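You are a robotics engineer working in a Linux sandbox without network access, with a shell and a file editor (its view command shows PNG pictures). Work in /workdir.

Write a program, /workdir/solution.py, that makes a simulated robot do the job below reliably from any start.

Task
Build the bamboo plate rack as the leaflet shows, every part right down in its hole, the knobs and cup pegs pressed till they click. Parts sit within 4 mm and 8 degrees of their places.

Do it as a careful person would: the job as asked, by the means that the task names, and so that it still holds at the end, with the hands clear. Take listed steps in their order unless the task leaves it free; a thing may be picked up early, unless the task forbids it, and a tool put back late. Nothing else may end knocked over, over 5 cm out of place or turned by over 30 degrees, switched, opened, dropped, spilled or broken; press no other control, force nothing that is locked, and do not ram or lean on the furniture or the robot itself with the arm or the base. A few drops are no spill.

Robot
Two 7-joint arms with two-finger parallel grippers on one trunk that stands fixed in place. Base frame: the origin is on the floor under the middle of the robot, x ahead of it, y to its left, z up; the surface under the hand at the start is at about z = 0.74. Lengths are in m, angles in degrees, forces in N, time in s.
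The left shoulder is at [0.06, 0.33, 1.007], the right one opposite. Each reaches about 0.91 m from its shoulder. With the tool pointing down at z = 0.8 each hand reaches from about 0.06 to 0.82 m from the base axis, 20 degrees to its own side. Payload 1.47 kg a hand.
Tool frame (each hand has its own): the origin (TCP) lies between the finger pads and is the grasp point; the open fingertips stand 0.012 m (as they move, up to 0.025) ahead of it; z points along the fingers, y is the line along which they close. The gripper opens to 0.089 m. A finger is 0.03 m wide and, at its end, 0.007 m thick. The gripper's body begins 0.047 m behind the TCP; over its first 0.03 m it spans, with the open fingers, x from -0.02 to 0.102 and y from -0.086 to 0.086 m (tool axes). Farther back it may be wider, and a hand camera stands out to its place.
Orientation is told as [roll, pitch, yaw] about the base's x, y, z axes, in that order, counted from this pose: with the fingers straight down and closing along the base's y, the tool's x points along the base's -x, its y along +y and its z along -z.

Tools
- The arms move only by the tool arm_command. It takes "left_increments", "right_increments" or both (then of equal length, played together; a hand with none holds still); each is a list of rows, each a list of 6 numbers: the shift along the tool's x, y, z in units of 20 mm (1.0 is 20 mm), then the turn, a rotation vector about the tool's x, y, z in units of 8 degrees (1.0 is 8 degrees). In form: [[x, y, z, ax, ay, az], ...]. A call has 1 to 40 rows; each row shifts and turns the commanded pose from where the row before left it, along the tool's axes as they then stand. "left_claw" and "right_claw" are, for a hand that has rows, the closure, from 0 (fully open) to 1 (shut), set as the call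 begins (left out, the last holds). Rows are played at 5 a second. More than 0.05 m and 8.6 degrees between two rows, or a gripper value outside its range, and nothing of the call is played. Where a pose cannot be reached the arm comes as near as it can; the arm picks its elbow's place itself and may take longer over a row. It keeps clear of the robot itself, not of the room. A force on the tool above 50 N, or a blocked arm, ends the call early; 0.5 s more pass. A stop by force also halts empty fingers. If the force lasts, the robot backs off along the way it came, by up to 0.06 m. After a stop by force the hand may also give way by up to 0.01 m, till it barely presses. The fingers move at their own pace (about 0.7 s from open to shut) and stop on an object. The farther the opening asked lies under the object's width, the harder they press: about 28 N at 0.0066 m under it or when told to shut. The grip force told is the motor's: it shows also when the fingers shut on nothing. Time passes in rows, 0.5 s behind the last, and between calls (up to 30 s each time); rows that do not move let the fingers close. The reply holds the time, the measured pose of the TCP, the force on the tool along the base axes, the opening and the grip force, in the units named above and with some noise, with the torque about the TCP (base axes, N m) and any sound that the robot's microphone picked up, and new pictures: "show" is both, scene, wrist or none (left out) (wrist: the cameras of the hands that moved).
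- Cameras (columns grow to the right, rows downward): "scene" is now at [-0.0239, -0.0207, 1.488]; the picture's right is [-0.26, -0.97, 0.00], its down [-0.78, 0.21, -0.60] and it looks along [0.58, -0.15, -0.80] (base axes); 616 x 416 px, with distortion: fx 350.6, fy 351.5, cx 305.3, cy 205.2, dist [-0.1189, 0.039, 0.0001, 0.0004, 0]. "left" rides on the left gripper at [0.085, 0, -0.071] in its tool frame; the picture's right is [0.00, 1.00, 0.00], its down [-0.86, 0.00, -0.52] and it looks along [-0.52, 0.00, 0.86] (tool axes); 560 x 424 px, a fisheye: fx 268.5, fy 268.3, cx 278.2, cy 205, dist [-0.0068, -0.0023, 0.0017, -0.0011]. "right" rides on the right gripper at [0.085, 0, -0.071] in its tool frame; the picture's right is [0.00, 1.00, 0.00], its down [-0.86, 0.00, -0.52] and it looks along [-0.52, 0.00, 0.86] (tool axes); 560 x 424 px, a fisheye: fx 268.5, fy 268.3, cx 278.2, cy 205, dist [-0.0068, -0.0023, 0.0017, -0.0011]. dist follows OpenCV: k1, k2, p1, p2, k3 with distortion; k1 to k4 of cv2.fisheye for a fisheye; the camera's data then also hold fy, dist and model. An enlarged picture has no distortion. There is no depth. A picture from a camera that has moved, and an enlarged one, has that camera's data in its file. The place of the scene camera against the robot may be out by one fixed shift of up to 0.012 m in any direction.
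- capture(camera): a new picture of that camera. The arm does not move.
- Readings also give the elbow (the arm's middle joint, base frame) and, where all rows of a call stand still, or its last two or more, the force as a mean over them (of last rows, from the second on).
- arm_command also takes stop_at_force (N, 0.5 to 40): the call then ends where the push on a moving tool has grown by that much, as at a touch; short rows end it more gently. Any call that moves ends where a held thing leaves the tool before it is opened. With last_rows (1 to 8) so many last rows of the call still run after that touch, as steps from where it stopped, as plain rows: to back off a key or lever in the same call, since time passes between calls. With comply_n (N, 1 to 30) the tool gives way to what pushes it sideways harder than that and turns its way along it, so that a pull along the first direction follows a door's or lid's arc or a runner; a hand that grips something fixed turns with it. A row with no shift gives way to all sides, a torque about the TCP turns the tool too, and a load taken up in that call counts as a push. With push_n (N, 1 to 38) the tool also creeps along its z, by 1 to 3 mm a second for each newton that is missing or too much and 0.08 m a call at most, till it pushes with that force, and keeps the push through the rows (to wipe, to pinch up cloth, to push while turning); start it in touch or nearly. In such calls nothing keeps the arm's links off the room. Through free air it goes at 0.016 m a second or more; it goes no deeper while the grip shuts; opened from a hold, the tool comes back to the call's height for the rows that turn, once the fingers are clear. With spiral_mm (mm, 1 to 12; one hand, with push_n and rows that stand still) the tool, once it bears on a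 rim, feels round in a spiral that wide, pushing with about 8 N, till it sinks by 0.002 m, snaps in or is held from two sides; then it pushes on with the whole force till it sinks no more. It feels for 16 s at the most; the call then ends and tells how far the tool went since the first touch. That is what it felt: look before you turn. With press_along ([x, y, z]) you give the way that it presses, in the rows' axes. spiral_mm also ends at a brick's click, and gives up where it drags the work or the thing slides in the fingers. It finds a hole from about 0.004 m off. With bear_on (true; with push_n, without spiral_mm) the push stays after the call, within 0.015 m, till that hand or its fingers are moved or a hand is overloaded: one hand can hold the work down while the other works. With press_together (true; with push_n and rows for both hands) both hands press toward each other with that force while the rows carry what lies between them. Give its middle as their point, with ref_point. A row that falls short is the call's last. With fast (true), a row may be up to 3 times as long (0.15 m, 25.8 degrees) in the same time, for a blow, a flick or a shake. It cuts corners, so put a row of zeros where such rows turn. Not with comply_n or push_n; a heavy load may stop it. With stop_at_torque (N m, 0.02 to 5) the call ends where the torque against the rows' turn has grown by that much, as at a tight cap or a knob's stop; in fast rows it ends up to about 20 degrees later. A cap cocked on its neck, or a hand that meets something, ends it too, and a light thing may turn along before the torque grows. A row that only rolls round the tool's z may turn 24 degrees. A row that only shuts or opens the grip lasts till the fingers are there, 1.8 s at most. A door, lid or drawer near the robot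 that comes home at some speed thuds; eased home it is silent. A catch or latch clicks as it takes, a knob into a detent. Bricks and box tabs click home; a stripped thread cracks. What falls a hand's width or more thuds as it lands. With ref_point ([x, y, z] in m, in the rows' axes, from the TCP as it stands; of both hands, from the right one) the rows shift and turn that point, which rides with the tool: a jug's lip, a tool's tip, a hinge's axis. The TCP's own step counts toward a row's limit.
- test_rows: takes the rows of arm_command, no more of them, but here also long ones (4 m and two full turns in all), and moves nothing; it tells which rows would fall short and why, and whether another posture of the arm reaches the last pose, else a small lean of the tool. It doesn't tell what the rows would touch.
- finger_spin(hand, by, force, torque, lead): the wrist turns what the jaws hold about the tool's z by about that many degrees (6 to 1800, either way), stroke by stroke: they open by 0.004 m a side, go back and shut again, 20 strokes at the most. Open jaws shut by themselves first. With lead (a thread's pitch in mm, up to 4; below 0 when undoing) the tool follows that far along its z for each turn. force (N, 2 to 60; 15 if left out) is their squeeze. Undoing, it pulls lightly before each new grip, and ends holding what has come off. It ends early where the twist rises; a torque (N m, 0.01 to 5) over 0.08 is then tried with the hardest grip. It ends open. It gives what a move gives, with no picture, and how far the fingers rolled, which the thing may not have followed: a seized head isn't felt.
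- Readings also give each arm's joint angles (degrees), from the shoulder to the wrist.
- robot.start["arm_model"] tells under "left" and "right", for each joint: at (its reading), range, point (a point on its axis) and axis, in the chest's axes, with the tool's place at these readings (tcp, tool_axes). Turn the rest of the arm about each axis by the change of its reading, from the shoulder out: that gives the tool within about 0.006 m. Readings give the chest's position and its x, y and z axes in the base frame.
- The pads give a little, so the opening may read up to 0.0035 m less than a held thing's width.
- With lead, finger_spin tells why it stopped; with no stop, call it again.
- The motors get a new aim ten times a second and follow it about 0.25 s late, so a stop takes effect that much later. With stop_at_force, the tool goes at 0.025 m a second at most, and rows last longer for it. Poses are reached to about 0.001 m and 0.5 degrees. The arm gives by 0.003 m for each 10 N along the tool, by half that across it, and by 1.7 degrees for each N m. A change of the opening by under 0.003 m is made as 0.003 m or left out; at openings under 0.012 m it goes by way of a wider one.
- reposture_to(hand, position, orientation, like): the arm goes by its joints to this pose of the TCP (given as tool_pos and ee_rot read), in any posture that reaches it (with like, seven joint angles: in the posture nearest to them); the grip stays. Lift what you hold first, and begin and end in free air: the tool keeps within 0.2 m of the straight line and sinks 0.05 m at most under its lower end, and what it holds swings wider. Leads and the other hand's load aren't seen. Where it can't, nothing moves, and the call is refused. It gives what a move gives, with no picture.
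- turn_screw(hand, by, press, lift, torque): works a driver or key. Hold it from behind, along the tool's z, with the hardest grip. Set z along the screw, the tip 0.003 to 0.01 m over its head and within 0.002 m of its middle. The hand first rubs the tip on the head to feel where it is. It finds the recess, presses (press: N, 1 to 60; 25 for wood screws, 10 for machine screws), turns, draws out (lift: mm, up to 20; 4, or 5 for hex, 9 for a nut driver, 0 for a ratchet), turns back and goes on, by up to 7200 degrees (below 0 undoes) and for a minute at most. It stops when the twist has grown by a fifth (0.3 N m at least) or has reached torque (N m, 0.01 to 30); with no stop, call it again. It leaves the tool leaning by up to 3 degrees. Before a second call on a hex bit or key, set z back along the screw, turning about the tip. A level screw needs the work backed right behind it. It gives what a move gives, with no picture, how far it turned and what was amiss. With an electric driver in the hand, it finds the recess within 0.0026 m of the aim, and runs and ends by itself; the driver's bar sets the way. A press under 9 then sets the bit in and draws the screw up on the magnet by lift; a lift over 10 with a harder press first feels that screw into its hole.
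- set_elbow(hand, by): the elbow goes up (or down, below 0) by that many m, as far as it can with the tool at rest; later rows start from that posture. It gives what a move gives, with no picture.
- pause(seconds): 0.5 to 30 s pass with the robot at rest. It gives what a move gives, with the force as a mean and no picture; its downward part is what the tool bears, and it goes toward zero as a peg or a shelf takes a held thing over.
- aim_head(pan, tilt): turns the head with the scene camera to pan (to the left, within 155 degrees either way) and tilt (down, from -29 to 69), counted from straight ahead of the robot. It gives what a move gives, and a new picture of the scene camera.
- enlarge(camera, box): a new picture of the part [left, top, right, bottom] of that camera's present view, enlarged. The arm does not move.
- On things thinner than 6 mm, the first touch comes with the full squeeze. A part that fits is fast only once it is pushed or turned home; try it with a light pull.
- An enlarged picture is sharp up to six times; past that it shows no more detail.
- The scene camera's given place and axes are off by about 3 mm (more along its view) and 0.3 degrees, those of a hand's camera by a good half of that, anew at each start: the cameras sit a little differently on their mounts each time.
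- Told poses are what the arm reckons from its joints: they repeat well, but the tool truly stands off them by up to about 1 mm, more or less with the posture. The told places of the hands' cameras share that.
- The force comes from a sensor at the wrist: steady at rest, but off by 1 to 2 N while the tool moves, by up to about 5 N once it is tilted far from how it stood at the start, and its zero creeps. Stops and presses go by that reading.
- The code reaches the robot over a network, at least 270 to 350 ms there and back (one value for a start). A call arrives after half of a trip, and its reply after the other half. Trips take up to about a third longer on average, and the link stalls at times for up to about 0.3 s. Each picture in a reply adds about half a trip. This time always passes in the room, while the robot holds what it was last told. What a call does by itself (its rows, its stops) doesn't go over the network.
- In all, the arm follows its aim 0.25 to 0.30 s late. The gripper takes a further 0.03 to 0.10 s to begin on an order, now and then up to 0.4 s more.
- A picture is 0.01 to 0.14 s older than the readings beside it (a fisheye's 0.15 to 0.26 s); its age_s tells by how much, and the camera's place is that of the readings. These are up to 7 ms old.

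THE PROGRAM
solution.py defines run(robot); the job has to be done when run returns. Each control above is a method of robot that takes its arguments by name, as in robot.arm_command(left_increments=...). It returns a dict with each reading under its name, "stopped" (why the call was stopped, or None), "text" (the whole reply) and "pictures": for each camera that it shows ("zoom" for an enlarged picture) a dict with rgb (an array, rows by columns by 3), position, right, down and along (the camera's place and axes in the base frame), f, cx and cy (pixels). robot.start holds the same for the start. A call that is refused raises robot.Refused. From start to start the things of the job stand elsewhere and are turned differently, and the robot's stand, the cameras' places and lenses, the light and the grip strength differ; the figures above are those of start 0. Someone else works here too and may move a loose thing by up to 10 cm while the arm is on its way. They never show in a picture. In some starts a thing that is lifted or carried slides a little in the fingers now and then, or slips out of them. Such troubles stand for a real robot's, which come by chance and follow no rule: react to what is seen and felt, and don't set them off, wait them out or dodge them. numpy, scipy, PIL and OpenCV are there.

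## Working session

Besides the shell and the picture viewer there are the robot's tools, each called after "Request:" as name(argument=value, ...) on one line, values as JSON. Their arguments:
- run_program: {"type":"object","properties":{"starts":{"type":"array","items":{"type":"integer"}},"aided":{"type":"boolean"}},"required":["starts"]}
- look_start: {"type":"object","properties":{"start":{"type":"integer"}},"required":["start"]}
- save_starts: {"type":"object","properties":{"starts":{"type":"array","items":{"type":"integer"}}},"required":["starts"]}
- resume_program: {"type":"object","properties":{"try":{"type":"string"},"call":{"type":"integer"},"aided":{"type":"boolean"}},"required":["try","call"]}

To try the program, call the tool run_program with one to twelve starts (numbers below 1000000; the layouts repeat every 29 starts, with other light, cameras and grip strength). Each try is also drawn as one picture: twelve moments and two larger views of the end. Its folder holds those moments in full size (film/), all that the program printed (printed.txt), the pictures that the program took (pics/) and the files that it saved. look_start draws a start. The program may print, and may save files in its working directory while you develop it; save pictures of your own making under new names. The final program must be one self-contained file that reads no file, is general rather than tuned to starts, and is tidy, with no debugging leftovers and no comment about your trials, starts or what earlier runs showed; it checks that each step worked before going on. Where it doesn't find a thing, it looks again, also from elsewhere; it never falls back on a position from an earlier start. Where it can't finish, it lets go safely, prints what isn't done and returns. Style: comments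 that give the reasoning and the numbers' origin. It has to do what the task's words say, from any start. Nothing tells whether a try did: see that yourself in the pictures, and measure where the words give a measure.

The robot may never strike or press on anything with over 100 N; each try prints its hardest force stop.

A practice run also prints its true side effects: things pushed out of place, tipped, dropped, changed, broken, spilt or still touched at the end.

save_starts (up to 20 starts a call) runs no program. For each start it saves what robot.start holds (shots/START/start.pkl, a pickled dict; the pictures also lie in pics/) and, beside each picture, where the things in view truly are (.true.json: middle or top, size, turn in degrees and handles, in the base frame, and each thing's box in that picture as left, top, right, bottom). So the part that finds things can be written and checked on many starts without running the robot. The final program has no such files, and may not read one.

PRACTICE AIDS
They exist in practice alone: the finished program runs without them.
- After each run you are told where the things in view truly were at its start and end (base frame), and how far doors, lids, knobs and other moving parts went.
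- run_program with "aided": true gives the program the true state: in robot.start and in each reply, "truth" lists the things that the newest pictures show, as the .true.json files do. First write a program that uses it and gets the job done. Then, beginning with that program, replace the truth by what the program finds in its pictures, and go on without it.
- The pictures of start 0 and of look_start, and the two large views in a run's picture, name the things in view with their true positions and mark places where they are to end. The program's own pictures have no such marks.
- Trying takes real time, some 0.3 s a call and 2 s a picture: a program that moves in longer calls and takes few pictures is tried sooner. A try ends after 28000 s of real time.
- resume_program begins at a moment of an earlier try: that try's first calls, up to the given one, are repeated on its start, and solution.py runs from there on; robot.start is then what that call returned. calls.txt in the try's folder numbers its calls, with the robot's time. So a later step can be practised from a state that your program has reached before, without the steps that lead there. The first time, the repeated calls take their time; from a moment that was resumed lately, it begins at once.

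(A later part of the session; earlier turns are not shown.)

```bash
cd /workdir; sed -n 400,810p src/d_job.py
```

```text
    if lowest(T, opening) < TABLE + 1.5 * MM:
        return np.inf
    gap = min(clearance(moved(T, z=z), opening, balls) for z in (0, 20 * MM, 45 * MM))
    if gap < MM:
        return np.inf
    low = hand.arm.posture(T)
    high = None if low is None else hand.arm.posture(moved(T, z=rise + 20 * MM), low)
    if high is None or abs(high[6] - low[6]) > np.pi:
        return np.inf
    slack = min(hand.arm.slack(low), hand.arm.slack(high))
    if slack < 6 * DEG:
        return np.inf
    return (4 * max(1 - gap / (15 * MM), 0) ** 2 + max((hand.arm.stretch(high) - 0.61) / 0.025, 0) ** 2
            + 2 * max(1 - slack / (25 * DEG), 0) ** 2 + (lean_of(T @ inv(tool())) / (30 * DEG)) ** 2
            + 0.2 * (1 - abs(low[6]) / np.pi) ** 2)


def rise_over(part, T, opening):
    """How far over the pose T the hand waits, so that the fingertips clear the part by 12 mm."""
    top = placed_balls(part.pose, part.balls)[:, 2:].sum(axis=1).max()
    return max(top + 12 * MM - lowest(T, opening), 30 * MM)


# ----------------------------------------------------------------------------
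# The job
# ----------------------------------------------------------------------------

# kind: of the part; parent: what it goes on; local: its pose there
Seat = namedtuple("Seat", "kind parent local")
Plan = namedtuple("Plan", "cost hand part grip turn")


class Job(Bench):
    def seats(self):
        """In the leaflet's order. The hoops go from right to left, so that the left hand never
        reaches over one."""
        return ([Seat(POSTS, self.frame, pose(*s, -POSTS.depth)) for s in POST_SEATS]
                + [Seat(RAILS, self.frame, pose(POST_SEATS[0][0], 0, POST_SHOULDER - POSTS.depth))]
                + [Seat(KNOBS, self.rail, pose(*h[:3])) for h in RAIL.post_holes]
                + [Seat(PEGS, self.rail, pose(h[0], h[1], h[2] - PEGS.depth)) for h in RAIL.peg_holes]
                + [Seat(HOOPS, self.frame, pose(*s, -HOOPS.depth)) for s in HOOP_SEATS[::-1]]
                + [Seat(POTS, self.frame, pose(*POT_SEAT, -POTS.depth))])

    def persist(self, action, *arguments):
        """Tries an action up to five times, each time after seeing to what went wrong."""
        for remaining in reversed(range(5)):
            try:
                return action(*arguments)
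            except Trouble as trouble:
                if not remaining:
                    raise
                print(f"Trying again: {trouble}.")
                thing = trouble.thing
                if thing is not None and thing.astray:
                    self.find_fallen(thing)
                elif thing is not None:
                    self.find_again(thing.parent or thing)

    def fill(self, seat):
        """Goes on from wherever an earlier attempt at this seat ended."""
        part = next((t for t in self.things if t.kind and t.seat is seat), None)
        if part is None:
            for _ in range(3):
                fallen = next((t for t in self.things if t.astray and t.lies), None)
                if fallen is not None:
                    self.stand_up(fallen, seat)
            hand = next((h for h in self.hands if h.load), None) or self.take(self.choose(seat))
            part = hand.load
            felt_home = self.put(hand, seat)
            if self.stands(hand, part) and felt_home:
                return
        self.push_home(part)

    # ---- taking a part ----

    def seat_strains(self, hand, seat, grip_pose, width, balls):
        """The strain of putting a part in, for each of its turns."""
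        kind, T = seat.kind, seat.parent.pose @ seat.local
        return [strain(hand, T @ turn @ grip_pose, kind.depth + kind.hover, width + 10 * MM, balls)
                for turn in kind.turns]

    def takes(self, part, grips):
        """Plans for each way that a hand can take the part."""
        balls = self.obstacles(part)
        if part.astray:                   # it may lie hard by the frame, or between its bars
            balls = np.vstack([self.obstacles(part, self.frame), placed_balls(self.frame.pose, FRAME_WOOD)])
        for hand, grip, turn in product(self.hands, grips, part.kind.turns):
            T, opening = part.pose @ turn @ grip.pose, grip.width + grip.play
            if T[2, 2] > -np.cos(50 * DEG):
                continue
            # The fingers feel for what a fallen part lies on, so they need no room there.
            T = moved(T, z=4 * MM * part.lies)
            cost = strain(hand, T, rise_over(part, T, opening), opening, balls)
            if cost < np.inf:
                crossing = np.clip(-5 * hand.sign * part.pose[1, 3], -0.5, 1)      # each arm keeps to its side
                failed = sum(np.linalg.norm(T[:3, 3] - place) < 7 * MM for place in part.misses)
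                yield Plan(cost + crossing + 5 * failed + 3 * (grip.play < 10 * MM), hand, part, grip, turn)

    def has_way(self, plan):
        T, opening = plan.part.pose @ plan.turn @ plan.grip.pose, plan.grip.width + plan.grip.play
        return self.route(plan.hand, moved(T, z=rise_over(plan.part, T, opening)), max(plan.hand.opening, opening))

    def plans(self, part, seat):
        balls, rests = self.obstacles(part, seat.parent), {}
        for plan in self.takes(part, part.kind.grips):
            key = plan.hand, id(plan.grip)
            if key not in rests:
                rests[key] = min(self.seat_strains(plan.hand, seat, plan.grip.pose, plan.grip.width, balls))
            if rests[key] < np.inf:
                yield plan._replace(cost=plan.cost + plan.grip.cost + rests[key])

    def choose(self, seat):
        """The easiest plan to which the way is clear. Of like parts the two nearest come first,
        so that the camera needn't look past the others."""
        parts = [t for t in self.things if t.kind is seat.kind and t.seat is None]
        parts = [t for t in parts if t.astray] or sorted(parts, key=lambda t: t.pose[0, 3])
        for some in (parts[:2], parts[2:]):
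            plans = sorted((plan for part in some for plan in self.plans(part, seat)), key=lambda plan: plan.cost)
            plan = next(filter(self.has_way, plans[:12]), None)
            if plan:
                return plan
        raise Trouble(f"no hand reaches both a {seat.kind.name} and its seat", parts[0])

    def sight(self, hand, part):
        """Measures a part, as it stands on the bench or in its stand, in an enlarged picture."""
        reach, has_front = 12 * MM, len(part.kind.turns) == 2
        view = hand.zoom(extent(part.pose, part.balls, reach))
        view.hidden = self.hider(hand, part, part.parent, floor=part.pose[2, 3] + part.sunk - 0.5 * MM)
        fit = Fit([view], part.kind.outline, part.pose,
                  (5 * MM, 5 * MM, 0.3 * MM, 0.15 * DEG, 0.15 * DEG, 4 * DEG * has_front),
                  {0: reach, 1: reach, **({5: 5 * DEG} if has_front else {})})
        if fit.support < 0.5:
            raise Trouble(f"the {part.name} isn't where it was", part)
        if part.parent is not None:       # the stand is where its parts are
            part.parent.pose = level(fit.pose @ inv(part.local), TABLE)
        part.pose = fit.pose

    def take(self, plan):
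        _, hand, part, grip, turn = plan
        goal, opening = part.pose @ turn @ grip.pose, grip.width + grip.play
        rise = rise_over(part, goal, opening)
        self.travel(hand, moved(goal, z=rise), opening)
        if not part.lies:                 # else it has just been measured
            self.sight(hand, part)
        goal = part.pose @ turn @ grip.pose
        hand.move(moved(goal, z=rise - 8 * MM), step=10 * MM)
        touched = hand.feel(moved(goal, z=-3 * MM), 3) if part.lies else hand.feel(goal, 5, step=5 * MM)
        before, hand.width = hand.now, grip.width
        blocked = touched and before[2, 3] > goal[2, 3] + 2 * MM * part.lies
        if not blocked:
            hand.grip(0)
        if blocked or not hand.holds():
            part.misses.append(goal[:3, 3])
            hand.grip(opening)
            hand.move(moved(goal, z=rise), step=10 * MM)
            raise Trouble(f"the fingers {'met something on their way to' if blocked else 'missed'} the {part.name}", part)
        # The pads centre the part between them; along them it stays where it stood.
        offset = (inv(before) @ goal)[:3, 3] * [1, 0, 1]
        hand.load, hand.held, hand.source = part, pose(*offset) @ inv(grip.pose), part.pose @ turn
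        hand.move(moved(hand.aim, z=part.sunk + 15 * MM), step=6 * MM)
        return hand

    # ---- a part that has fallen over ----

    def clearings(self, part, lean):
        """Poses of the part at that lean, in up to three places with room round them."""
        balls, turn = self.obstacles(part), pose(yaw=90 * DEG * (part.kind is HOOPS))
        T = pose(pitch=lean) @ turn @ pose(z=-part.kind.shape.height / 2 * (lean > 60 * DEG))
        T = moved(T, z=TABLE - bottom(T, part.balls))

        def room(own):                    # the bench reaches at least 35 mm past the things on it
            return min(gap_between(own, balls), 0.035 - (own[:, :2] @ self.ground[:, :2].T + self.ground[:, 2]).max())

        places = [level(self.frame.pose, 0) @ pose(x, y) for x in span(-0.16, 0, 0.02) for y in span(-0.3, 0.3, 0.025)]
        poses, used = [], []
        for place in sorted(places, key=lambda place: -room(np.array([[*place[:2, 3], TABLE, 0]]))):
            if len(used) < 3 and all(np.linalg.norm(place - other) > 0.06 for other in used):
                turned = [place @ pose(yaw=yaw * DEG) @ T for yaw in range(0, 360, 15)]
                turned = [option for option in turned if room(placed_balls(option, part.balls)) > 20 * MM]
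                poses, used = poses + turned, used + [place] * bool(turned)
        return poses

    def plan_righting(self, part, seat):
        """The plan to take a lying part and the pose to set it down in: upright if any grip
        allows that, else lying as it is but where it is easy to take again."""
        (grips, lean), balls = RIGHTING[part.kind], self.obstacles(part)

        def strain_at(stop, hand, grip):
            return strain(hand, moved(stop @ grip.pose, z=5 * MM), 25 * MM, grip.width + grip.play, balls)

        def options():
            takes = sorted(self.takes(part, grips), key=lambda plan: plan.cost)
            hands = [hand for hand in self.hands if part.kind is not HOOPS      # that hand goes on to the seat
                     or min(self.seat_strains(hand, seat, HOOPS.grips[0].pose, 8 * MM, self.obstacles(part, seat.parent))) < np.inf]
            upright = sorted((plan for plan in takes if plan.hand in hands), key=lambda plan: plan.cost + plan.grip.cost)
            stops = self.clearings(part, lean * DEG)
            yield [(plan.cost + plan.grip.cost + strain_at(stop, plan.hand, plan.grip), plan, stop)
                   for plan in upright[:16] if plan.grip.cost < np.inf for stop in stops]
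            stops = [(stop, min(strain_at(stop, hand, grip) for hand in hands for grip in grips if not grip.cost))
                     for stop in self.clearings(part, 90 * DEG)]
            yield [(plan.cost + later + strain_at(stop, plan.hand, plan.grip), plan, stop)
                   for plan in takes[:16] for stop, later in stops if later < np.inf]

        for some in options():
            for cost, plan, stop in sorted(some, key=lambda option: option[0]):
                if cost < np.inf and self.has_way(plan):
                    return plan, stop
        raise Trouble(f"no hand reaches the fallen {part.name}", part)

    def stand_up(self, part, seat):
        plan, stop = self.plan_righting(part, seat)
        hand = self.take(plan)
        goal = stop @ inv(hand.held)
        try:
            self.travel(hand, moved(goal, z=25 * MM))
        except Trouble:
            if hand.load is not None:
                self.put_back(hand)
            raise
        hand.feel(moved(goal, z=-10 * MM), 3)
        if part.kind is HOOPS and lean_of(stop) < 45 * DEG:
            self.roll_round_bar(hand)
        else:
            self.let_go(hand)
            self.find_fallen(part)

    def roll_round_bar(self, hand):
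        """A hoop can't stand by itself. So while its feet are pressed on the bench, the hand rolls
        round its bar from level to 20 degrees short of upright. The pads' friction draws the
        bar up to 5 mm deeper between them, and the hand sinks as much."""
        part, hoop = hand.load, hand.aim @ hand.held
        bar = hoop @ pose(z=HOOP.bar)
        way = -np.sign(hand.held[2, 1])
        goals = [moved(bar @ pose(roll=way * angle * DEG) @ inv(bar) @ hand.aim, z=-(4 + angle / 14) * MM)
                 for angle in span(0, lean_of(hand.aim @ inv(tool())) / DEG - 20, 5)]
        hand.move(*goals, step=2 * MM)
        hand.held = inv(hand.now) @ hoop
        hand.move(moved(hand.aim, z=30 * MM), step=6 * MM, settle=2)
        part.pose = hand.source = hoop

    # ---- putting it in ----

    def fit_in_hand(self, hand, views, floor=0.0):
        """Measures how the part sits between the fingers.

        It may have slid along them by some millimetres, and a hoop may have rolled about its
        bar, so fits are begun all along that way. One of them takes the place of the plain fit
        only if it lies on clearly sharper edges; the newest picture counts most.
        """
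        kind, T = hand.load.kind, views[-1].told @ inv(hand.mount)
        views = [view.as_from(views[-1], self.hider(hand, hand.load, floor=floor)) for view in views]
        axes, roll = T @ pose(z=15 * MM), {3: 4 * DEG} if kind is HOOPS else {}
        sigma = (0.7 * MM, 0.3 * MM, 2 * MM, (2 if roll else 0.4) * DEG, 2 * DEG, 0.3 * DEG)
        fits = [Fit(views, kind.outline, T @ hand.held, [0.3 * MM] * 3 + [0.3 * DEG] * 3, axes=axes)]
        fits += [Fit(views, kind.outline, T @ pose(z=slide) @ hand.held, sigma,
                     {0: 3 * MM, 2: 1.5 * MM, 4: 5 * DEG, **roll}, axes) for slide in span(-9 * MM, 9 * MM, 3 * MM)]
        best = max(fits, key=lambda fit: 0.015 * (fit is fits[0])
                   + np.average([fit.contrast(view) for view in views], weights=range(1, len(views) + 1)))
        hand.held = inv(T) @ best.pose

    def aim_at_seat(self, hand, seat, turn):
        """Looks from two heights at the part in the hand and at the holes round its seat."""
        kind, parent, local = seat
        holes = Holes(frame_holes() + [(*POT_SEAT, 0, 26 * MM)]) if parent is self.frame else RAILS.outline
        if kind is RAILS:                 # the rail hides the back bar, so go by the hoops' holes
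            area = np.array([[0.01, 0.08, 0], [0.01, -0.08, 0], [-0.07, 0, 0]])
        else:
            area = np.vstack([ring(*local[:2, 3], local[2, 3] + kind.depth, 0.03, 8),
                              holes.points[np.linalg.norm(holes.points[:, :2] - local[:2, 3], axis=1) < 0.075]])
        area, views = apply(parent.pose, area), []
        for height in (25 * MM, 0):
            self.travel(hand, moved(parent.pose @ local @ turn @ inv(hand.held), z=kind.depth + kind.hover + height))
            views.append(hand.zoom(np.vstack([area, extent(hand.now @ hand.held, hand.load.balls, 6 * MM)])))
            views[-1].hidden = self.hider(hand, parent, self.frame)
        self.fit_in_hand(hand, views)
        fit = Fit(views, holes, level(parent.pose, parent.pose[2, 3]),
                  (3 * MM, 3 * MM, 0.4 * MM, 0.1 * DEG, 0.1 * DEG, 0.5 * DEG),
                  {0: 7 * MM, 1: 7 * MM}, axes=pose(*area.mean(axis=0)))
        if fit.support < 0.5:
            raise Trouble("the rack isn't where it was", self.frame)
        parent.pose = fit.pose

    def put(self, hand, seat):
        """Feels the held part into its seat and lets go; tells whether it was felt to be home."""
        part, kind = hand.load, seat.kind
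        strains = self.seat_strains(hand, seat, inv(hand.held), hand.width, self.obstacles(seat.parent))
        turn = kind.turns[np.argmin(strains)]

        def goal(height=0.0):
            return moved(seat.parent.pose @ seat.local @ turn @ inv(hand.held), z=height)

        def gap():
            return hand.now[2, 3] - goal()[2, 3]

        for attempt in range(3):
            self.aim_at_seat(hand, seat, turn)
            hand.clicked = False
            hand.move(goal(kind.depth + 8 * MM), step=6 * MM, settle=1)
            hand.feel(goal(-16 * MM), 9)
            # A spiral may tip a tall part in the fingers, so that gets a second look first.
            if gap() > (3 * MM if kind is HOOPS else kind.catch) and (attempt or kind is HOOPS):
                hand.spiral((3 + attempt) * MM)
            if kind is PEGS and gap() < kind.catch:
                hand.press(goal(), 20, lambda: hand.clicked or gap() < -1.5 * MM)
            if kind.clicks and not hand.clicked:      # it may have slid up the fingers instead
                view = hand.zoom(extent(hand.now @ hand.held, part.balls, 6 * MM))
                self.fit_in_hand(hand, [view], floor=seat.parent.pose[2, 3] + RAIL.height - MM)
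            if hand.clicked and kind.clicks or gap() < kind.catch:
                break
            hand.move(moved(hand.aim, z=kind.depth + kind.hover - gap()), step=4 * MM)
        else:
            raise Trouble(f"the {kind.name} doesn't go in")
        felt_home = hand.clicked if kind.clicks else abs(gap()) < 2 * MM
        part.stand_in(seat.parent, seat.local @ turn, kind.depth)
        part.seat, part.astray, hand.load, opening = seat, False, None, hand.width + 10 * MM
        hand.grip(opening)
        hand.move(goal(rise_over(part, goal(), opening)), step=12 * MM, settle=3)
        return felt_home

    def stands(self, hand, part):
        """Whether a new picture shows the part in its seat. Its play lets it lean by up to 4 degrees."""
        kind, view = part.kind, hand.zoom(extent(part.pose, part.balls, 6 * MM))
        rim = part.pose @ pose(z=0 if kind in (RAILS, KNOBS) else kind.depth)
        view.hidden = self.hider(hand, part, part.parent, self.frame, floor=rim[2, 3] - 0.5 * MM)
        leans = {POSTS: (3, 4), HOOPS: (3,), PEGS: (3, 4)}.get(kind, ())
        fit = Fit([view], kind.outline, part.pose, (MM, MM, MM, 2 * DEG, 2 * DEG, 0.3 * DEG),
                  {k: 4 * DEG for k in leans} or {0: 2 * MM, 1: 2 * MM}, axes=rim)
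        if fit.support > 0.5 and kind is not RAILS:
            part.pose = fit.pose
        return fit.support > 0.5

    def push_home(self, part):
        """Presses a part down with the fingertips, and hears or feels whether it is then home.

        The pads alone hold only about 14 N along a part, and a knob's snap takes more.
        """
        kind, balls = part.kind, self.obstacles(part, part.parent)
        seated = part.parent.pose @ part.seat.local
        top = level(part.pose @ pose(z=kind.shape.height), seated[2, 3] + kind.shape.height)

        def cost(hand, T):                # the hand that is there already has just measured the part
            way = untwist(inv(hand.aim) @ T)
            return (strain(hand, moved(T, z=MM), kind.depth + 20 * MM, kind.spread, balls)
                    + 6 * np.linalg.norm(way[:3]) + 0.3 * np.linalg.norm(way[3:]))

        hand, goal = min(((h, top @ turn @ push) for h in self.hands for push in kind.pushes for turn in kind.turns),
                         key=lambda option: cost(*option))
        above = moved(goal, z=kind.depth + 8 * MM)
        self.travel(hand, moved(above, z=12 * MM), kind.spread)
        hand.grip(kind.spread)
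        hand.clicked = False
        if hand.feel(moved(goal, z=-10 * MM), 4):
            hand.press(goal, 35 if kind.clicks else 12, lambda: kind.clicks and hand.clicked)
        height = hand.now[2, 3] - goal[2, 3]
        hand.move(above, step=6 * MM)
        # The fingertips give, so a part that is home reads up to 3 mm low.
        if not (kind.clicks and hand.clicked or -6 * MM < height < 2 * MM):
            part.come_loose(level(part.pose, seated[2, 3] + max(height, 0)), max(kind.depth - height, 0))
            raise Trouble(f"the {kind.name} isn't right down")

    # ---- the end ----

    def let_go(self, hand):
        part, hand.load = hand.load, None
        part.pose = hand.aim @ hand.held
        hand.grip(hand.width + 10 * MM)
        back = hand.aim @ pose(z=-25 * MM)            # a leaning part slides off the lower finger
        hand.move(back, moved(back, z=rise_over(part, back, hand.opening)), step=8 * MM)

    def put_back(self, hand):
        """Sets a held part down where it was taken from, or else right below."""
        part = hand.load
        try:
            self.travel(hand, moved(hand.source @ inv(hand.held), z=part.sunk + 15 * MM))
        except Trouble:
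            pass
        hand.feel(moved(hand.aim, z=TABLE - 5 * MM - bottom(hand.aim @ hand.held, part.balls)), 5)
        self.let_go(hand)

    def clear_hands(self):
        for hand in self.hands:
            if hand.load is not None:
                self.put_back(hand)
        for hand in self.hands:
            self.go(hand, self.rest(hand))


def run(robot):
    job, done = Job(robot), 0
    seats = job.seats()
    try:
        job.survey()
        for hand in (job.right, job.left):
            job.persist(job.calibrate, hand)
        for seat in seats:
            job.persist(job.fill, seat)
            done += 1
    except (Trouble, robot.Refused) as trouble:
        print(f"Stopped: {trouble}.")
    try:
        job.clear_hands()
    except (Trouble, robot.Refused) as trouble:
        print(f"The hands aren't clear: {trouble}.")
    if done < len(seats):
        print("Not fitted:", ", ".join(seat.kind.name for seat in seats[done:]))
    else:
        print("The rack is built.")
```

```bash
cd /workdir; cat src/b_vision.py
```

```text
# ----------------------------------------------------------------------------
# Seeing
# ----------------------------------------------------------------------------

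class View:
    """One picture and the pose of its camera (axes: right, down, along)."""

    def __init__(self, picture, correction=None):
        self.picture = picture
        self.told = np.eye(4)
        self.told[:3] = np.array([picture[k] for k in ("right", "down", "along", "position")]).T
        self.camera = self.told if correction is None else self.told @ correction
        self.rgb = np.asarray(picture["rgb"], np.float32)
        self.cache = {}
        self.hidden = None                # if set: hidden(eye, points) tells which can't be seen

    def as_from(self, other, hidden):
        """This picture as if taken from the other's place: right for what the hand holds."""
        view = copy.copy(self)
        view.told, view.camera, view.hidden = other.told, other.camera, hidden
        return view

    def project(self, points, camera=None):
        """Pixel (column, row) of points in the base frame."""
        return to_pixels(self.picture, apply(inv(self.camera if camera is None else camera), points))

    def inside(self, pixels, border=3):
        rows, columns = self.rgb.shape[:2]
        return ((pixels > border) & (pixels < [columns - 1 - border, rows - 1 - border])).all(axis=-1)

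    def shows(self, pixels):
        """Whether the room is seen there: in a hand's camera the gripper fills the picture's
        lower part, and the corners beyond 63 degrees are black."""
        if self.picture.get("model") != "fisheye":
            return self.inside(pixels, 0)
        u, v = pixels[..., 0] - self.picture["cx"], pixels[..., 1] - self.picture["cy"]
        fingers = (v > 35) & (np.abs(u) > 85) & (np.abs(u) < 100 + v)
        return self.inside(pixels, 0) & (np.hypot(u, v) < 285) & (v < 160) & ~fingers

    def pixel_size(self, point):
        """What one pixel spans at that point, in m."""
        return abs(apply(inv(self.camera), point)[2]) / self.picture["f"]

    def smooth(self, sigma):
        sigma = round(sigma * 2) / 2
        if sigma not in self.cache:
            self.cache[sigma] = cv2.GaussianBlur(self.rgb, (0, 0), sigma)
        return self.cache[sigma]

    def colours(self):
        """Maps from 0 to 1 of how much each pixel looks like each material.

        Light and colour cast vary, so colours are judged against the green bench.
        """
        if "colours" not in self.cache:
            red, green, blue = np.log(self.smooth(0.5) + 8).transpose(2, 0, 1)
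            greenness = np.where(green > np.log(45), 2 * green - red - blue - 2 * np.abs(red - blue), -9)
            bench = greenness >= np.percentile(greenness, 92)
            warm = red - blue - np.median((red - blue)[bench])
            bright = green - np.median(green[bench])
            reddish = red - green - np.median((red - green)[bench])

            def ramp(value, low, high):
                return np.clip((value - low) / (high - low), 0, 1).astype(np.float32)

            self.cache["colours"] = {
                "wood": ramp(warm, 0.15, 0.55) * ramp(bright, -1.0, -0.6),
                "knob": ramp(reddish, 0.2, 0.45) * ramp(bright, -0.35, -0.7),
                "pot": ramp(warm, -0.15, -0.45),
                "paper": ramp(reddish, 0.08, 0.18) * ramp(warm, 0.55, 0.35) * ramp(bright, -0.6, -0.3),
                "clutter": np.maximum(ramp(reddish, 0.08, 0.2), ramp(warm, -0.15, -0.3))}
        return self.cache["colours"]


def to_pixels(lens, p):
    """OpenCV's pinhole, radial or fisheye projection of points in the camera's axes."""
    if lens.get("model") == "fisheye":
        off = np.hypot(p[..., 0], p[..., 1])
        angle = np.arctan2(off, p[..., 2])
        bent = angle * np.polyval([*lens["dist"][::-1], 1], angle ** 2)
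        flat = p[..., :2] * (bent / np.maximum(off, 1e-9))[..., None]
    else:
        flat = p[..., :2] / np.maximum(p[..., 2:], 1e-3)
        if "dist" in lens:
            r2 = np.minimum((flat ** 2).sum(axis=-1, keepdims=True), 3)
            flat = flat * (1 + lens["dist"][0] * r2 + lens["dist"][1] * r2 ** 2)
    return flat * [lens["f"], lens.get("fy", lens["f"])] + [lens["cx"], lens["cy"]]


def sample(image, pixels):
    """The image at an array of pixels of shape (rows, columns, 2); 0 outside."""
    return cv2.remap(image, pixels.astype(np.float32), None, cv2.INTER_LINEAR)


def search(views, groups, region, yaws, taken=()):
    """Coarse search for a level pose at which each of the groups (colour, points, weight)
    shows its colour, or doesn't if its weight is below 0.

    The points' z is their true height. Places within 20 mm of the poses `taken` are left out.
    Returns (score, pose); a score of 1 is a perfect match.
    """
    cell = 2 * MM
    points = np.vstack([g for _, g, _ in groups])
    weights = np.concatenate([np.full(len(g), w / len(g), np.float32) for _, g, w in groups])
    keys = [(colour, round(z / (2 * cell)) * 2 * cell) for colour, g, _ in groups for z in g[:, 2]]
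    pad = int(np.hypot(points[:, 0], points[:, 1]).max() / cell) + 2
    (x0, x1), (y0, y1) = region
    nx, ny = int((x1 - x0) / cell) + 1, int((y1 - y0) / cell) + 1
    X, Y = np.meshgrid(x0 + cell * np.arange(-pad, nx + pad), y0 + cell * np.arange(-pad, ny + pad), indexing="ij")
    layers = {}                           # the pictures laid onto each level, averaged
    for colour, z in set(keys):
        pixels = [v.project(np.stack([X, Y, np.full_like(X, z)], axis=-1)) for v in views]
        seen = [v.shows(p) for v, p in zip(views, pixels)]
        total = sum(sample(v.colours()[colour], p) * s for v, p, s in zip(views, pixels, seen))
        layers[colour, z] = (total / np.maximum(sum(seen), 1)).astype(np.float32)
    best, best_yaw = np.full((nx, ny), -9, np.float32), np.zeros((nx, ny))
    for yaw in yaws:
        cells = np.round(apply(pose(yaw=yaw), points)[:, :2] / cell).astype(int) + pad
        score = np.zeros((nx, ny), np.float32)
        for (i, j), key, weight in zip(cells, keys, weights):
            score += weight * layers[key][i:i + nx, j:j + ny]
        best_yaw[score > best] = yaw
        best = np.maximum(best, score)
    best = cv2.GaussianBlur(best, (0, 0), 0.7)
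    for T in taken:
        best[np.hypot(X - T[0, 3], Y - T[1, 3])[pad:-pad, pad:-pad] < 20 * MM] = -9
    i, j = np.unravel_index(best.argmax(), best.shape)
    return float(best[i, j]), pose(x0 + i * cell, y0 + j * cell, TABLE, best_yaw[i, j])


def edge_strength(look, outer, inner, level):
    """How strongly the step from colour `inner` to `outer`, as a share of the colour `level`
    round there, speaks for the thing's edge."""
    step = (outer - inner) / (level + 25)
    light, cool = (step[..., 0] + step[..., 1]) / 2, step[..., 2] - step[..., 0]
    if look == "hole":                    # the face round a hole is lighter than its wall
        return np.maximum(light, 0)
    if look == "knob":                    # knobs are darker and redder than all but the fingers
        return np.maximum(step[..., 1], 0) + 0.5 * np.maximum(cool, 0)
    if look == "pot":
        return np.maximum(-cool, 0) + 0.5 * np.abs(light)
    return np.maximum(cool, 0) + 0.5 * np.abs(light)


def edge_score(look, image, pixels, step):
    """Edge strength from 0 to 1. It levels off, so that a faint edge all round (wood before
    wood, about 0.08) beats a strong one on a short stretch."""
    outer, inner = sample(image, pixels + step), sample(image, pixels - step)
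    strength = edge_strength(look, outer, inner, (outer + inner) / 2)
    return strength / (strength + 0.08)


class Fit:
    """Fits a shape's outline to the edges in some views.

    The pose may change from `guess` along and about the axes of the pose `axes`, by about
    `sigma` (three shifts, three turns). `scan` {index: half range} names those of the six
    that are first tried out in a grid.
    Results: `pose`; `support`, the share of the outline that has an edge under it; `matches`,
    the edge points for the camera calibration.
    """

    def __init__(self, views, shape, guess, sigma, scan=None, axes=None):
        self.views, self.shape, self.guess = views, shape, guess
        self.axes = pose(*guess[:3, 3]) if axes is None else axes
        self.sigma = np.maximum(np.array(sigma, float), 1e-6)
        self.change = np.zeros(6)
        self.support, self.swell, self.matches = 0.0, 0.0, []
        if scan:
            self.scan(scan)
        for reach in (1.6 * MM, 1.0 * MM, 0.6 * MM, 0.6 * MM):
            self.refine(reach)
        self.pose = self.posed(self.change)

    def posed(self, change):
        return self.axes @ twist(change) @ inv(self.axes) @ self.guess

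    def outline(self, view):
        """The outline as it now lies in a view: points, pixels, normals in the picture, and
        how far the pixels move for a change of each of the six."""
        T, eye = self.posed(self.change), view.camera[:3, 3]
        points, normals, tangents = self.shape.outline(apply(inv(T), eye))
        pixels = view.project(apply(T, points))
        keep = view.inside(pixels, 6)
        if view.hidden is not None:
            keep &= ~view.hidden(eye, apply(T, points))
        _, first = np.unique(np.round(pixels[keep] / 3), axis=0, return_index=True)
        points, normals, tangents, pixels = (a[keep][first] for a in (points, normals, tangents, pixels))
        along = unit(view.project(apply(T, points + 1e-4 * tangents)) - pixels)
        across = along[:, ::-1] * [1, -1]
        outward = view.project(apply(T, points + 1e-4 * normals)) - pixels
        across *= np.sign((across * outward).sum(axis=1, keepdims=True))
        motion = np.stack([view.project(apply(self.posed(self.change + d), points)) - pixels
                           for d in 1e-4 * np.eye(6)], axis=-1) / 1e-4
        return points, pixels, across, motion

    def scan(self, ranges):
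        outlines = [(v, self.outline(v)) for v in self.views]
        outlines = [(v, o) for v, o in outlines if len(o[0])]
        if not outlines:
            return
        # Steps that move the outline by about 0.8 mm, over a picture blurred to match.
        blur = max(1.0, 0.5 * MM / outlines[0][0].pixel_size(self.guess[:3, 3]))
        motion = np.vstack([o[3] for _, o in outlines])
        pace = np.sqrt((motion ** 2).sum(axis=1).mean(axis=0)) + 1e-9
        counts = {k: min(int(np.ceil(r * pace[k] / (1.6 * blur))), 20) for k, r in ranges.items()}
        grid = np.meshgrid(*[np.linspace(-ranges[k], ranges[k], 2 * counts[k] + 1) if k in ranges else [0.0]
                             for k in range(6)])
        trials = np.stack([g.ravel() for g in grid], axis=1)
        score = np.zeros(len(trials))
        for view, (_, pixels, across, motion) in outlines:
            some = slice(None, None, max(1, len(pixels) // 150))
            for k in range(0, len(trials), 4000):
                at = pixels[some] + np.einsum("pij,tj->tpi", motion[some], trials[k:k + 4000])
                edges = edge_score(self.shape.look, view.smooth(blur), at, blur * across[some])
                score[k:k + 4000] += (edges * view.inside(at, 2 * blur)).mean(axis=1)
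        self.change = trials[score.argmax()]

    def contrast(self, view):
        """From 0 to 1, how sharp the picture's edges are right under the fitted outline."""
        _, pixels, across, _ = self.outline(view)
        if not len(pixels):
            return 0.0
        size = view.pixel_size(self.pose[:3, 3])
        blur, at = max(1.0, 0.2 * MM / size), (pixels + across * self.swell / size)[None]
        return edge_score(self.shape.look, view.smooth(blur), at, blur * across).mean()

    def refine(self, reach):
        rows, offsets, weights, edges = [], [], [], []
        for view in self.views:
            points, pixels, across, motion = self.outline(view)
            if not len(points):
                continue
            size = view.pixel_size(apply(self.posed(self.change), points.mean(axis=0)))
            width = max(reach / size, 2.0)
            steps = np.arange(-np.ceil(width) - 1.5, np.ceil(width) + 1.6, 0.5)
            colours = sample(view.smooth(1.0), pixels[:, None] + steps[:, None] * across[:, None])
            strength = edge_strength(self.shape.look, colours[:, 4:], colours[:, :-4], colours.mean(axis=1)[:, None])
            steps = steps[2:-2]
            # Of the peaks along each normal take the best, preferring near ones.
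            peak = (strength[:, 1:-1] >= strength[:, :-2]) & (strength[:, 1:-1] > strength[:, 2:])
            merit = peak * strength[:, 1:-1] / (strength[:, 1:-1] + 0.1) * np.exp(-0.5 * (steps[1:-1] / width) ** 2)
            k, n = merit.argmax(axis=1) + 1, np.arange(len(points))
            a, b, c = strength[n, k - 1], strength[n, k], strength[n, k + 1]
            offset = steps[k] + 0.25 * (a - c) / np.minimum(a - 2 * b + c, -1e-9)
            found = (merit.max(axis=1) > 0) & (b > 0.03)
            offset *= found
            # An edge is good to about 0.1 mm (round parts have facets), or a third of a pixel.
            # A seventh unknown swells the whole outline, for blur and for errors in the sizes.
            noise = max(0.1 * MM / size, 0.3)
            rows.append(np.c_[np.einsum("pi,pij->pj", across, motion), np.full(len(points), 1 / size)] / noise)
            offsets.append(offset / noise)
            weights.append(found * b / (b + 0.1))
            edges.append((view, points, pixels + offset[:, None] * across, across))
        if not rows:
            return
        rows, offsets, weights = np.vstack(rows), np.concatenate(offsets), np.concatenate(weights)
        stiffness, step = np.r_[self.sigma, 0.2 * MM] ** -2, np.zeros(7)
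        for width in np.array([1.4, 1.0, 0.7, 0.5, 0.35]) * reach / (0.1 * MM):
            # Neighbouring points err alike, so four of them count as one.
            w = weights / 4 / (1 + ((offsets - rows @ step) / width) ** 2) ** 2
            normal = rows.T @ (rows * w[:, None]) + np.diag(stiffness)
            step = np.linalg.solve(normal, rows.T @ (w * offsets) - np.r_[self.change, 0] * stiffness)
        self.change, self.swell = self.change + step[:6], step[6]
        close = (weights > 0) & (np.abs(offsets - rows @ step) < 3)
        self.support = float(close.mean())
        parts = np.split(close, np.cumsum([len(e[1]) for e in edges])[:-1])
        self.matches = [(e[0], *(a[good] for a in e[1:])) for e, good in zip(edges, parts)]


def frame_holes(posts=(0, 1), hoops=range(7)):
    """The frame's holes for those posts and hoops."""
    holes = [(*POST_SEATS[k], 0, 9.5 * MM) for k in posts]
    return holes + [(HOOP_SEATS[k][0] + s * HOOP.half, HOOP_SEATS[k][1], 0, 4.5 * MM) for k in hoops for s in (-1, 1)]


def find_frame(views, region):
    """Its three bars are wood; the gaps between them, its holes and its surroundings are not."""
    def line(x, y0, y1):
        return span([x * MM, y0 * MM, FRAME_TOP], [x * MM, y1 * MM, FRAME_TOP], 18 * MM)

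    bars = np.vstack([line(x, -160, 164) for x in (-78, -62, 2, 18, 62, 82)])
    gaps = np.vstack([line(x, -75, 125) for x in (-48, -20, 29, 40)])
    ends = np.array([[x * MM, y * MM, FRAME_TOP] for x in (-70, 10, 72) for y in (-182, 182)])
    holes = np.array(frame_holes())[:, :3] + [0, 0, FRAME_TOP]
    groups = [("wood", bars, 1)] + [("wood", g, -1 / 3) for g in (gaps, ends, holes)]
    score, T = search(views, groups, region, span(-45 * DEG, 45 * DEG, 1.5 * DEG))
    return score, moved(T, z=FRAME_TOP - TABLE)


def find_rail(views, region):
    top = TABLE + RAIL.height
    face = np.vstack([span([x * MM, -0.16, top], [x * MM, 0.16, top], 20 * MM) for x in (-9, 9)])
    flanks = np.vstack([span([x * MM, -0.16, top], [x * MM, 0.16, top], 20 * MM) for x in (-24, 24)])
    ends = np.array([[0, y, top] for y in (-0.177, 0.177)])
    holes = np.array(RAIL.post_holes + RAIL.peg_holes)[:, :3] + [0, 0, TABLE]
    groups = [("wood", face, 1)] + [("wood", g, -1 / 3) for g in (flanks, ends, holes)]
    return search(views, groups, region, span(-90 * DEG, 90 * DEG, 1.5 * DEG))


def find_stand(views, region, items):
    """Finds a stand by the parts [(shape, spot), ...] that are in it."""
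    inside, outside = [], []
    for shape, spot in items:
        axis = apply(moved(spot, z=TABLE), shape.balls[::3, :3])
        axis = axis[axis[:, 2] > TABLE + STAND_TOP + 5 * MM]
        inside.append(axis)
        gap = shape.balls[:, 3].max() + 7 * MM
        outside += [axis[::2] + d for d in ([gap, 0, 0], [-gap, 0, 0], [0, gap, 0], [0, -gap, 0])]
    groups = [("wood", np.vstack(inside), 1), ("wood", np.vstack(outside), -1)]
    return search(views, groups, region, span(-40 * DEG, 40 * DEG, 2 * DEG))


def find_knob(views, region, taken):
    """A dark red spot of a knob's size with bare bench round it."""
    z = TABLE + KNOB.height / 2
    inside = np.vstack([ring(0, 0, z, r * MM, n) for r, n in ((3, 4), (8, 10))])
    outside = ring(0, 0, z, 20 * MM, 16)
    groups = [("knob", inside, 1), ("knob", outside, -0.5), ("clutter", outside, -0.5)]
    return search(views, groups, region, [0], taken)


def find_pot(views, region):
    """Goes by the upper half: the glossy lower half mirrors the bench."""
    top = TABLE + POT.height
    inside = np.vstack([ring(0, 0, z, 21 * MM, 12) for z in (top, top - 25 * MM)])
    return search(views, [("pot", inside, 1), ("pot", ring(0, 0, top, 31 * MM, 24), -1)], region, [0])


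def find_leaflet(views, region):
    """The sheet's lowest strip is white, with green bench before it and beside it."""
    def line(x, z, y0, y1):
        return span([x + z * np.tan(LEAFLET_LEAN), y0, TABLE + z], [x + z * np.tan(LEAFLET_LEAN), y1, TABLE + z], 0.02)

    sheet = np.vstack([line(0, z, -0.2, 0.2) for z in (5 * MM, 12 * MM)])
    ends = np.vstack([line(0, z, y, y + 0.015) for z in (10 * MM, 25 * MM) for y in (-0.23, 0.215)])
    groups = [("paper", sheet, 1), ("paper", line(-6 * MM, 0, -0.2, 0.2), -1), ("paper", ends, -0.5)]
    return search(views, groups, region, span(-6 * DEG, 6 * DEG, 1.5 * DEG))


def mark_strays(view, colour, known):
    """Gives the view a map "stray": that colour, where none of the known balls accounts for it."""
    stray = view.colours()[colour].copy()
    depths = apply(inv(view.camera), known[:, :3])[:, 2]
    known, depths = known[depths > 0.05], depths[depths > 0.05]
    for pixel, radius in zip(view.project(known[:, :3]), (known[:, 3] + 4 * MM) * view.picture["f"] / depths):
        cv2.circle(stray, pixel.round().astype(int).tolist(), int(radius + 1), 0, -1)
    view.colours()["stray"] = stray


def stray_groups(shape, T):
    """Groups for `search` of a part at pose T. Wood before known wood counts a third, so the
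    score is 0.33 on any known wood and 1 for a part that lies clear of it."""
    balls, ways = placed_balls(T, shape.balls)[:, None], ring(0, 0, 0, 1, 8)
    inside = (balls[..., :3] + 0.6 * balls[..., 3:] * ways).reshape(-1, 3)
    outside = (balls[..., :3] + (balls[..., 3:] + 5 * MM) * ways).reshape(-1, 3)
    outside = outside[(np.linalg.norm(outside[:, :2] - balls[..., :2], axis=2) > balls[..., 3] + 3 * MM).all(axis=0)]
    inside, outside = [np.random.default_rng(0).permutation(points)[:70] for points in (inside, outside)]
    return [("stray", inside, 2 / 3), (shape.look, inside, 1 / 3), ("stray", outside, -2 / 3)]


def stray_share(views, shape, T):
    """The share of the part at pose T that shows as stray."""
    inside = stray_groups(shape, T)[0][1][None]
    return np.mean([sample(view.colours()["stray"], view.project(inside)) for view in views])


def find_stray(views, shape, region, sectors):
    """(score, pose), best first, of a part that stands or lies level on the bench, on a stand or
    on the frame; one for each of those and for each sector of turns."""
    found = []
    for floor in (TABLE, TABLE + STAND_TOP, FRAME_TOP):
        for lean in (0, 90 * DEG):
            T = pose(pitch=lean) @ pose(z=-shape.height / 2, yaw=90 * DEG * (shape is HOOP))
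            T = moved(T, z=floor - bottom(T, shape.balls))
            all_round = lean or not isinstance(shape, Turned)
            for yaws in np.split(np.arange(0, 360, 5) * DEG, sectors) if all_round else [[0]]:
                score, place = search(views, stray_groups(shape, T), region, yaws)
                found.append((score, moved(place, z=-TABLE) @ T))
    return sorted(found, key=lambda option: -option[0])


def tip_stray(views, shape, T):
    """The pose near T, tipped by up to 40 degrees, at which the colours match best."""
    groups, middle = stray_groups(shape, T), apply(T, [0, 0, shape.height / 2])

    def mismatch(changes):
        turns, total = Rotation.from_rotvec(changes[3:].T).as_matrix(), 0
        for colour, points, weight in groups:
            at = np.einsum("sij,pj->spi", turns, points - middle) + (middle + changes[:3].T)[:, None]
            total -= weight * sum(sample(v.colours()[colour], v.project(at)).mean(axis=1) for v in views)
        return total

    reach = np.array([15 * MM, 15 * MM, 25 * MM, 40 * DEG, 40 * DEG, 15 * DEG])
    change = differential_evolution(mismatch, np.c_[-reach, reach], x0=np.zeros(6), maxiter=60, seed=0,
                                    polish=False, vectorized=True, updating="deferred").x
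    return pose(*middle) @ twist(change) @ pose(*-middle) @ T


def rail_top_seen(views, T):
    """Above 0 if the pictures speak for the rail's top being as at pose T: the pegs' holes, which
    don't go through, are at least 5 % darker than the wood between them."""
    total, spots = 0.0, np.array(RAIL.peg_holes)[:, :3] + span([-5 * MM, 0, 0], [5 * MM, 0, 0], MM)[:, None]
    for view in views:
        if unit(apply(inv(T), view.camera[:3, 3]) - [0, 0, RAIL.height])[2] > 0.1:
            holes, wood = [sample(view.smooth(1.0)[..., 0], view.project(apply(T, spots + [0, y, 0])))
                           for y in (0, 20 * MM)]
            total += 0.95 - np.median((holes + 1) / (wood + 1), axis=1).min()
    return total
```

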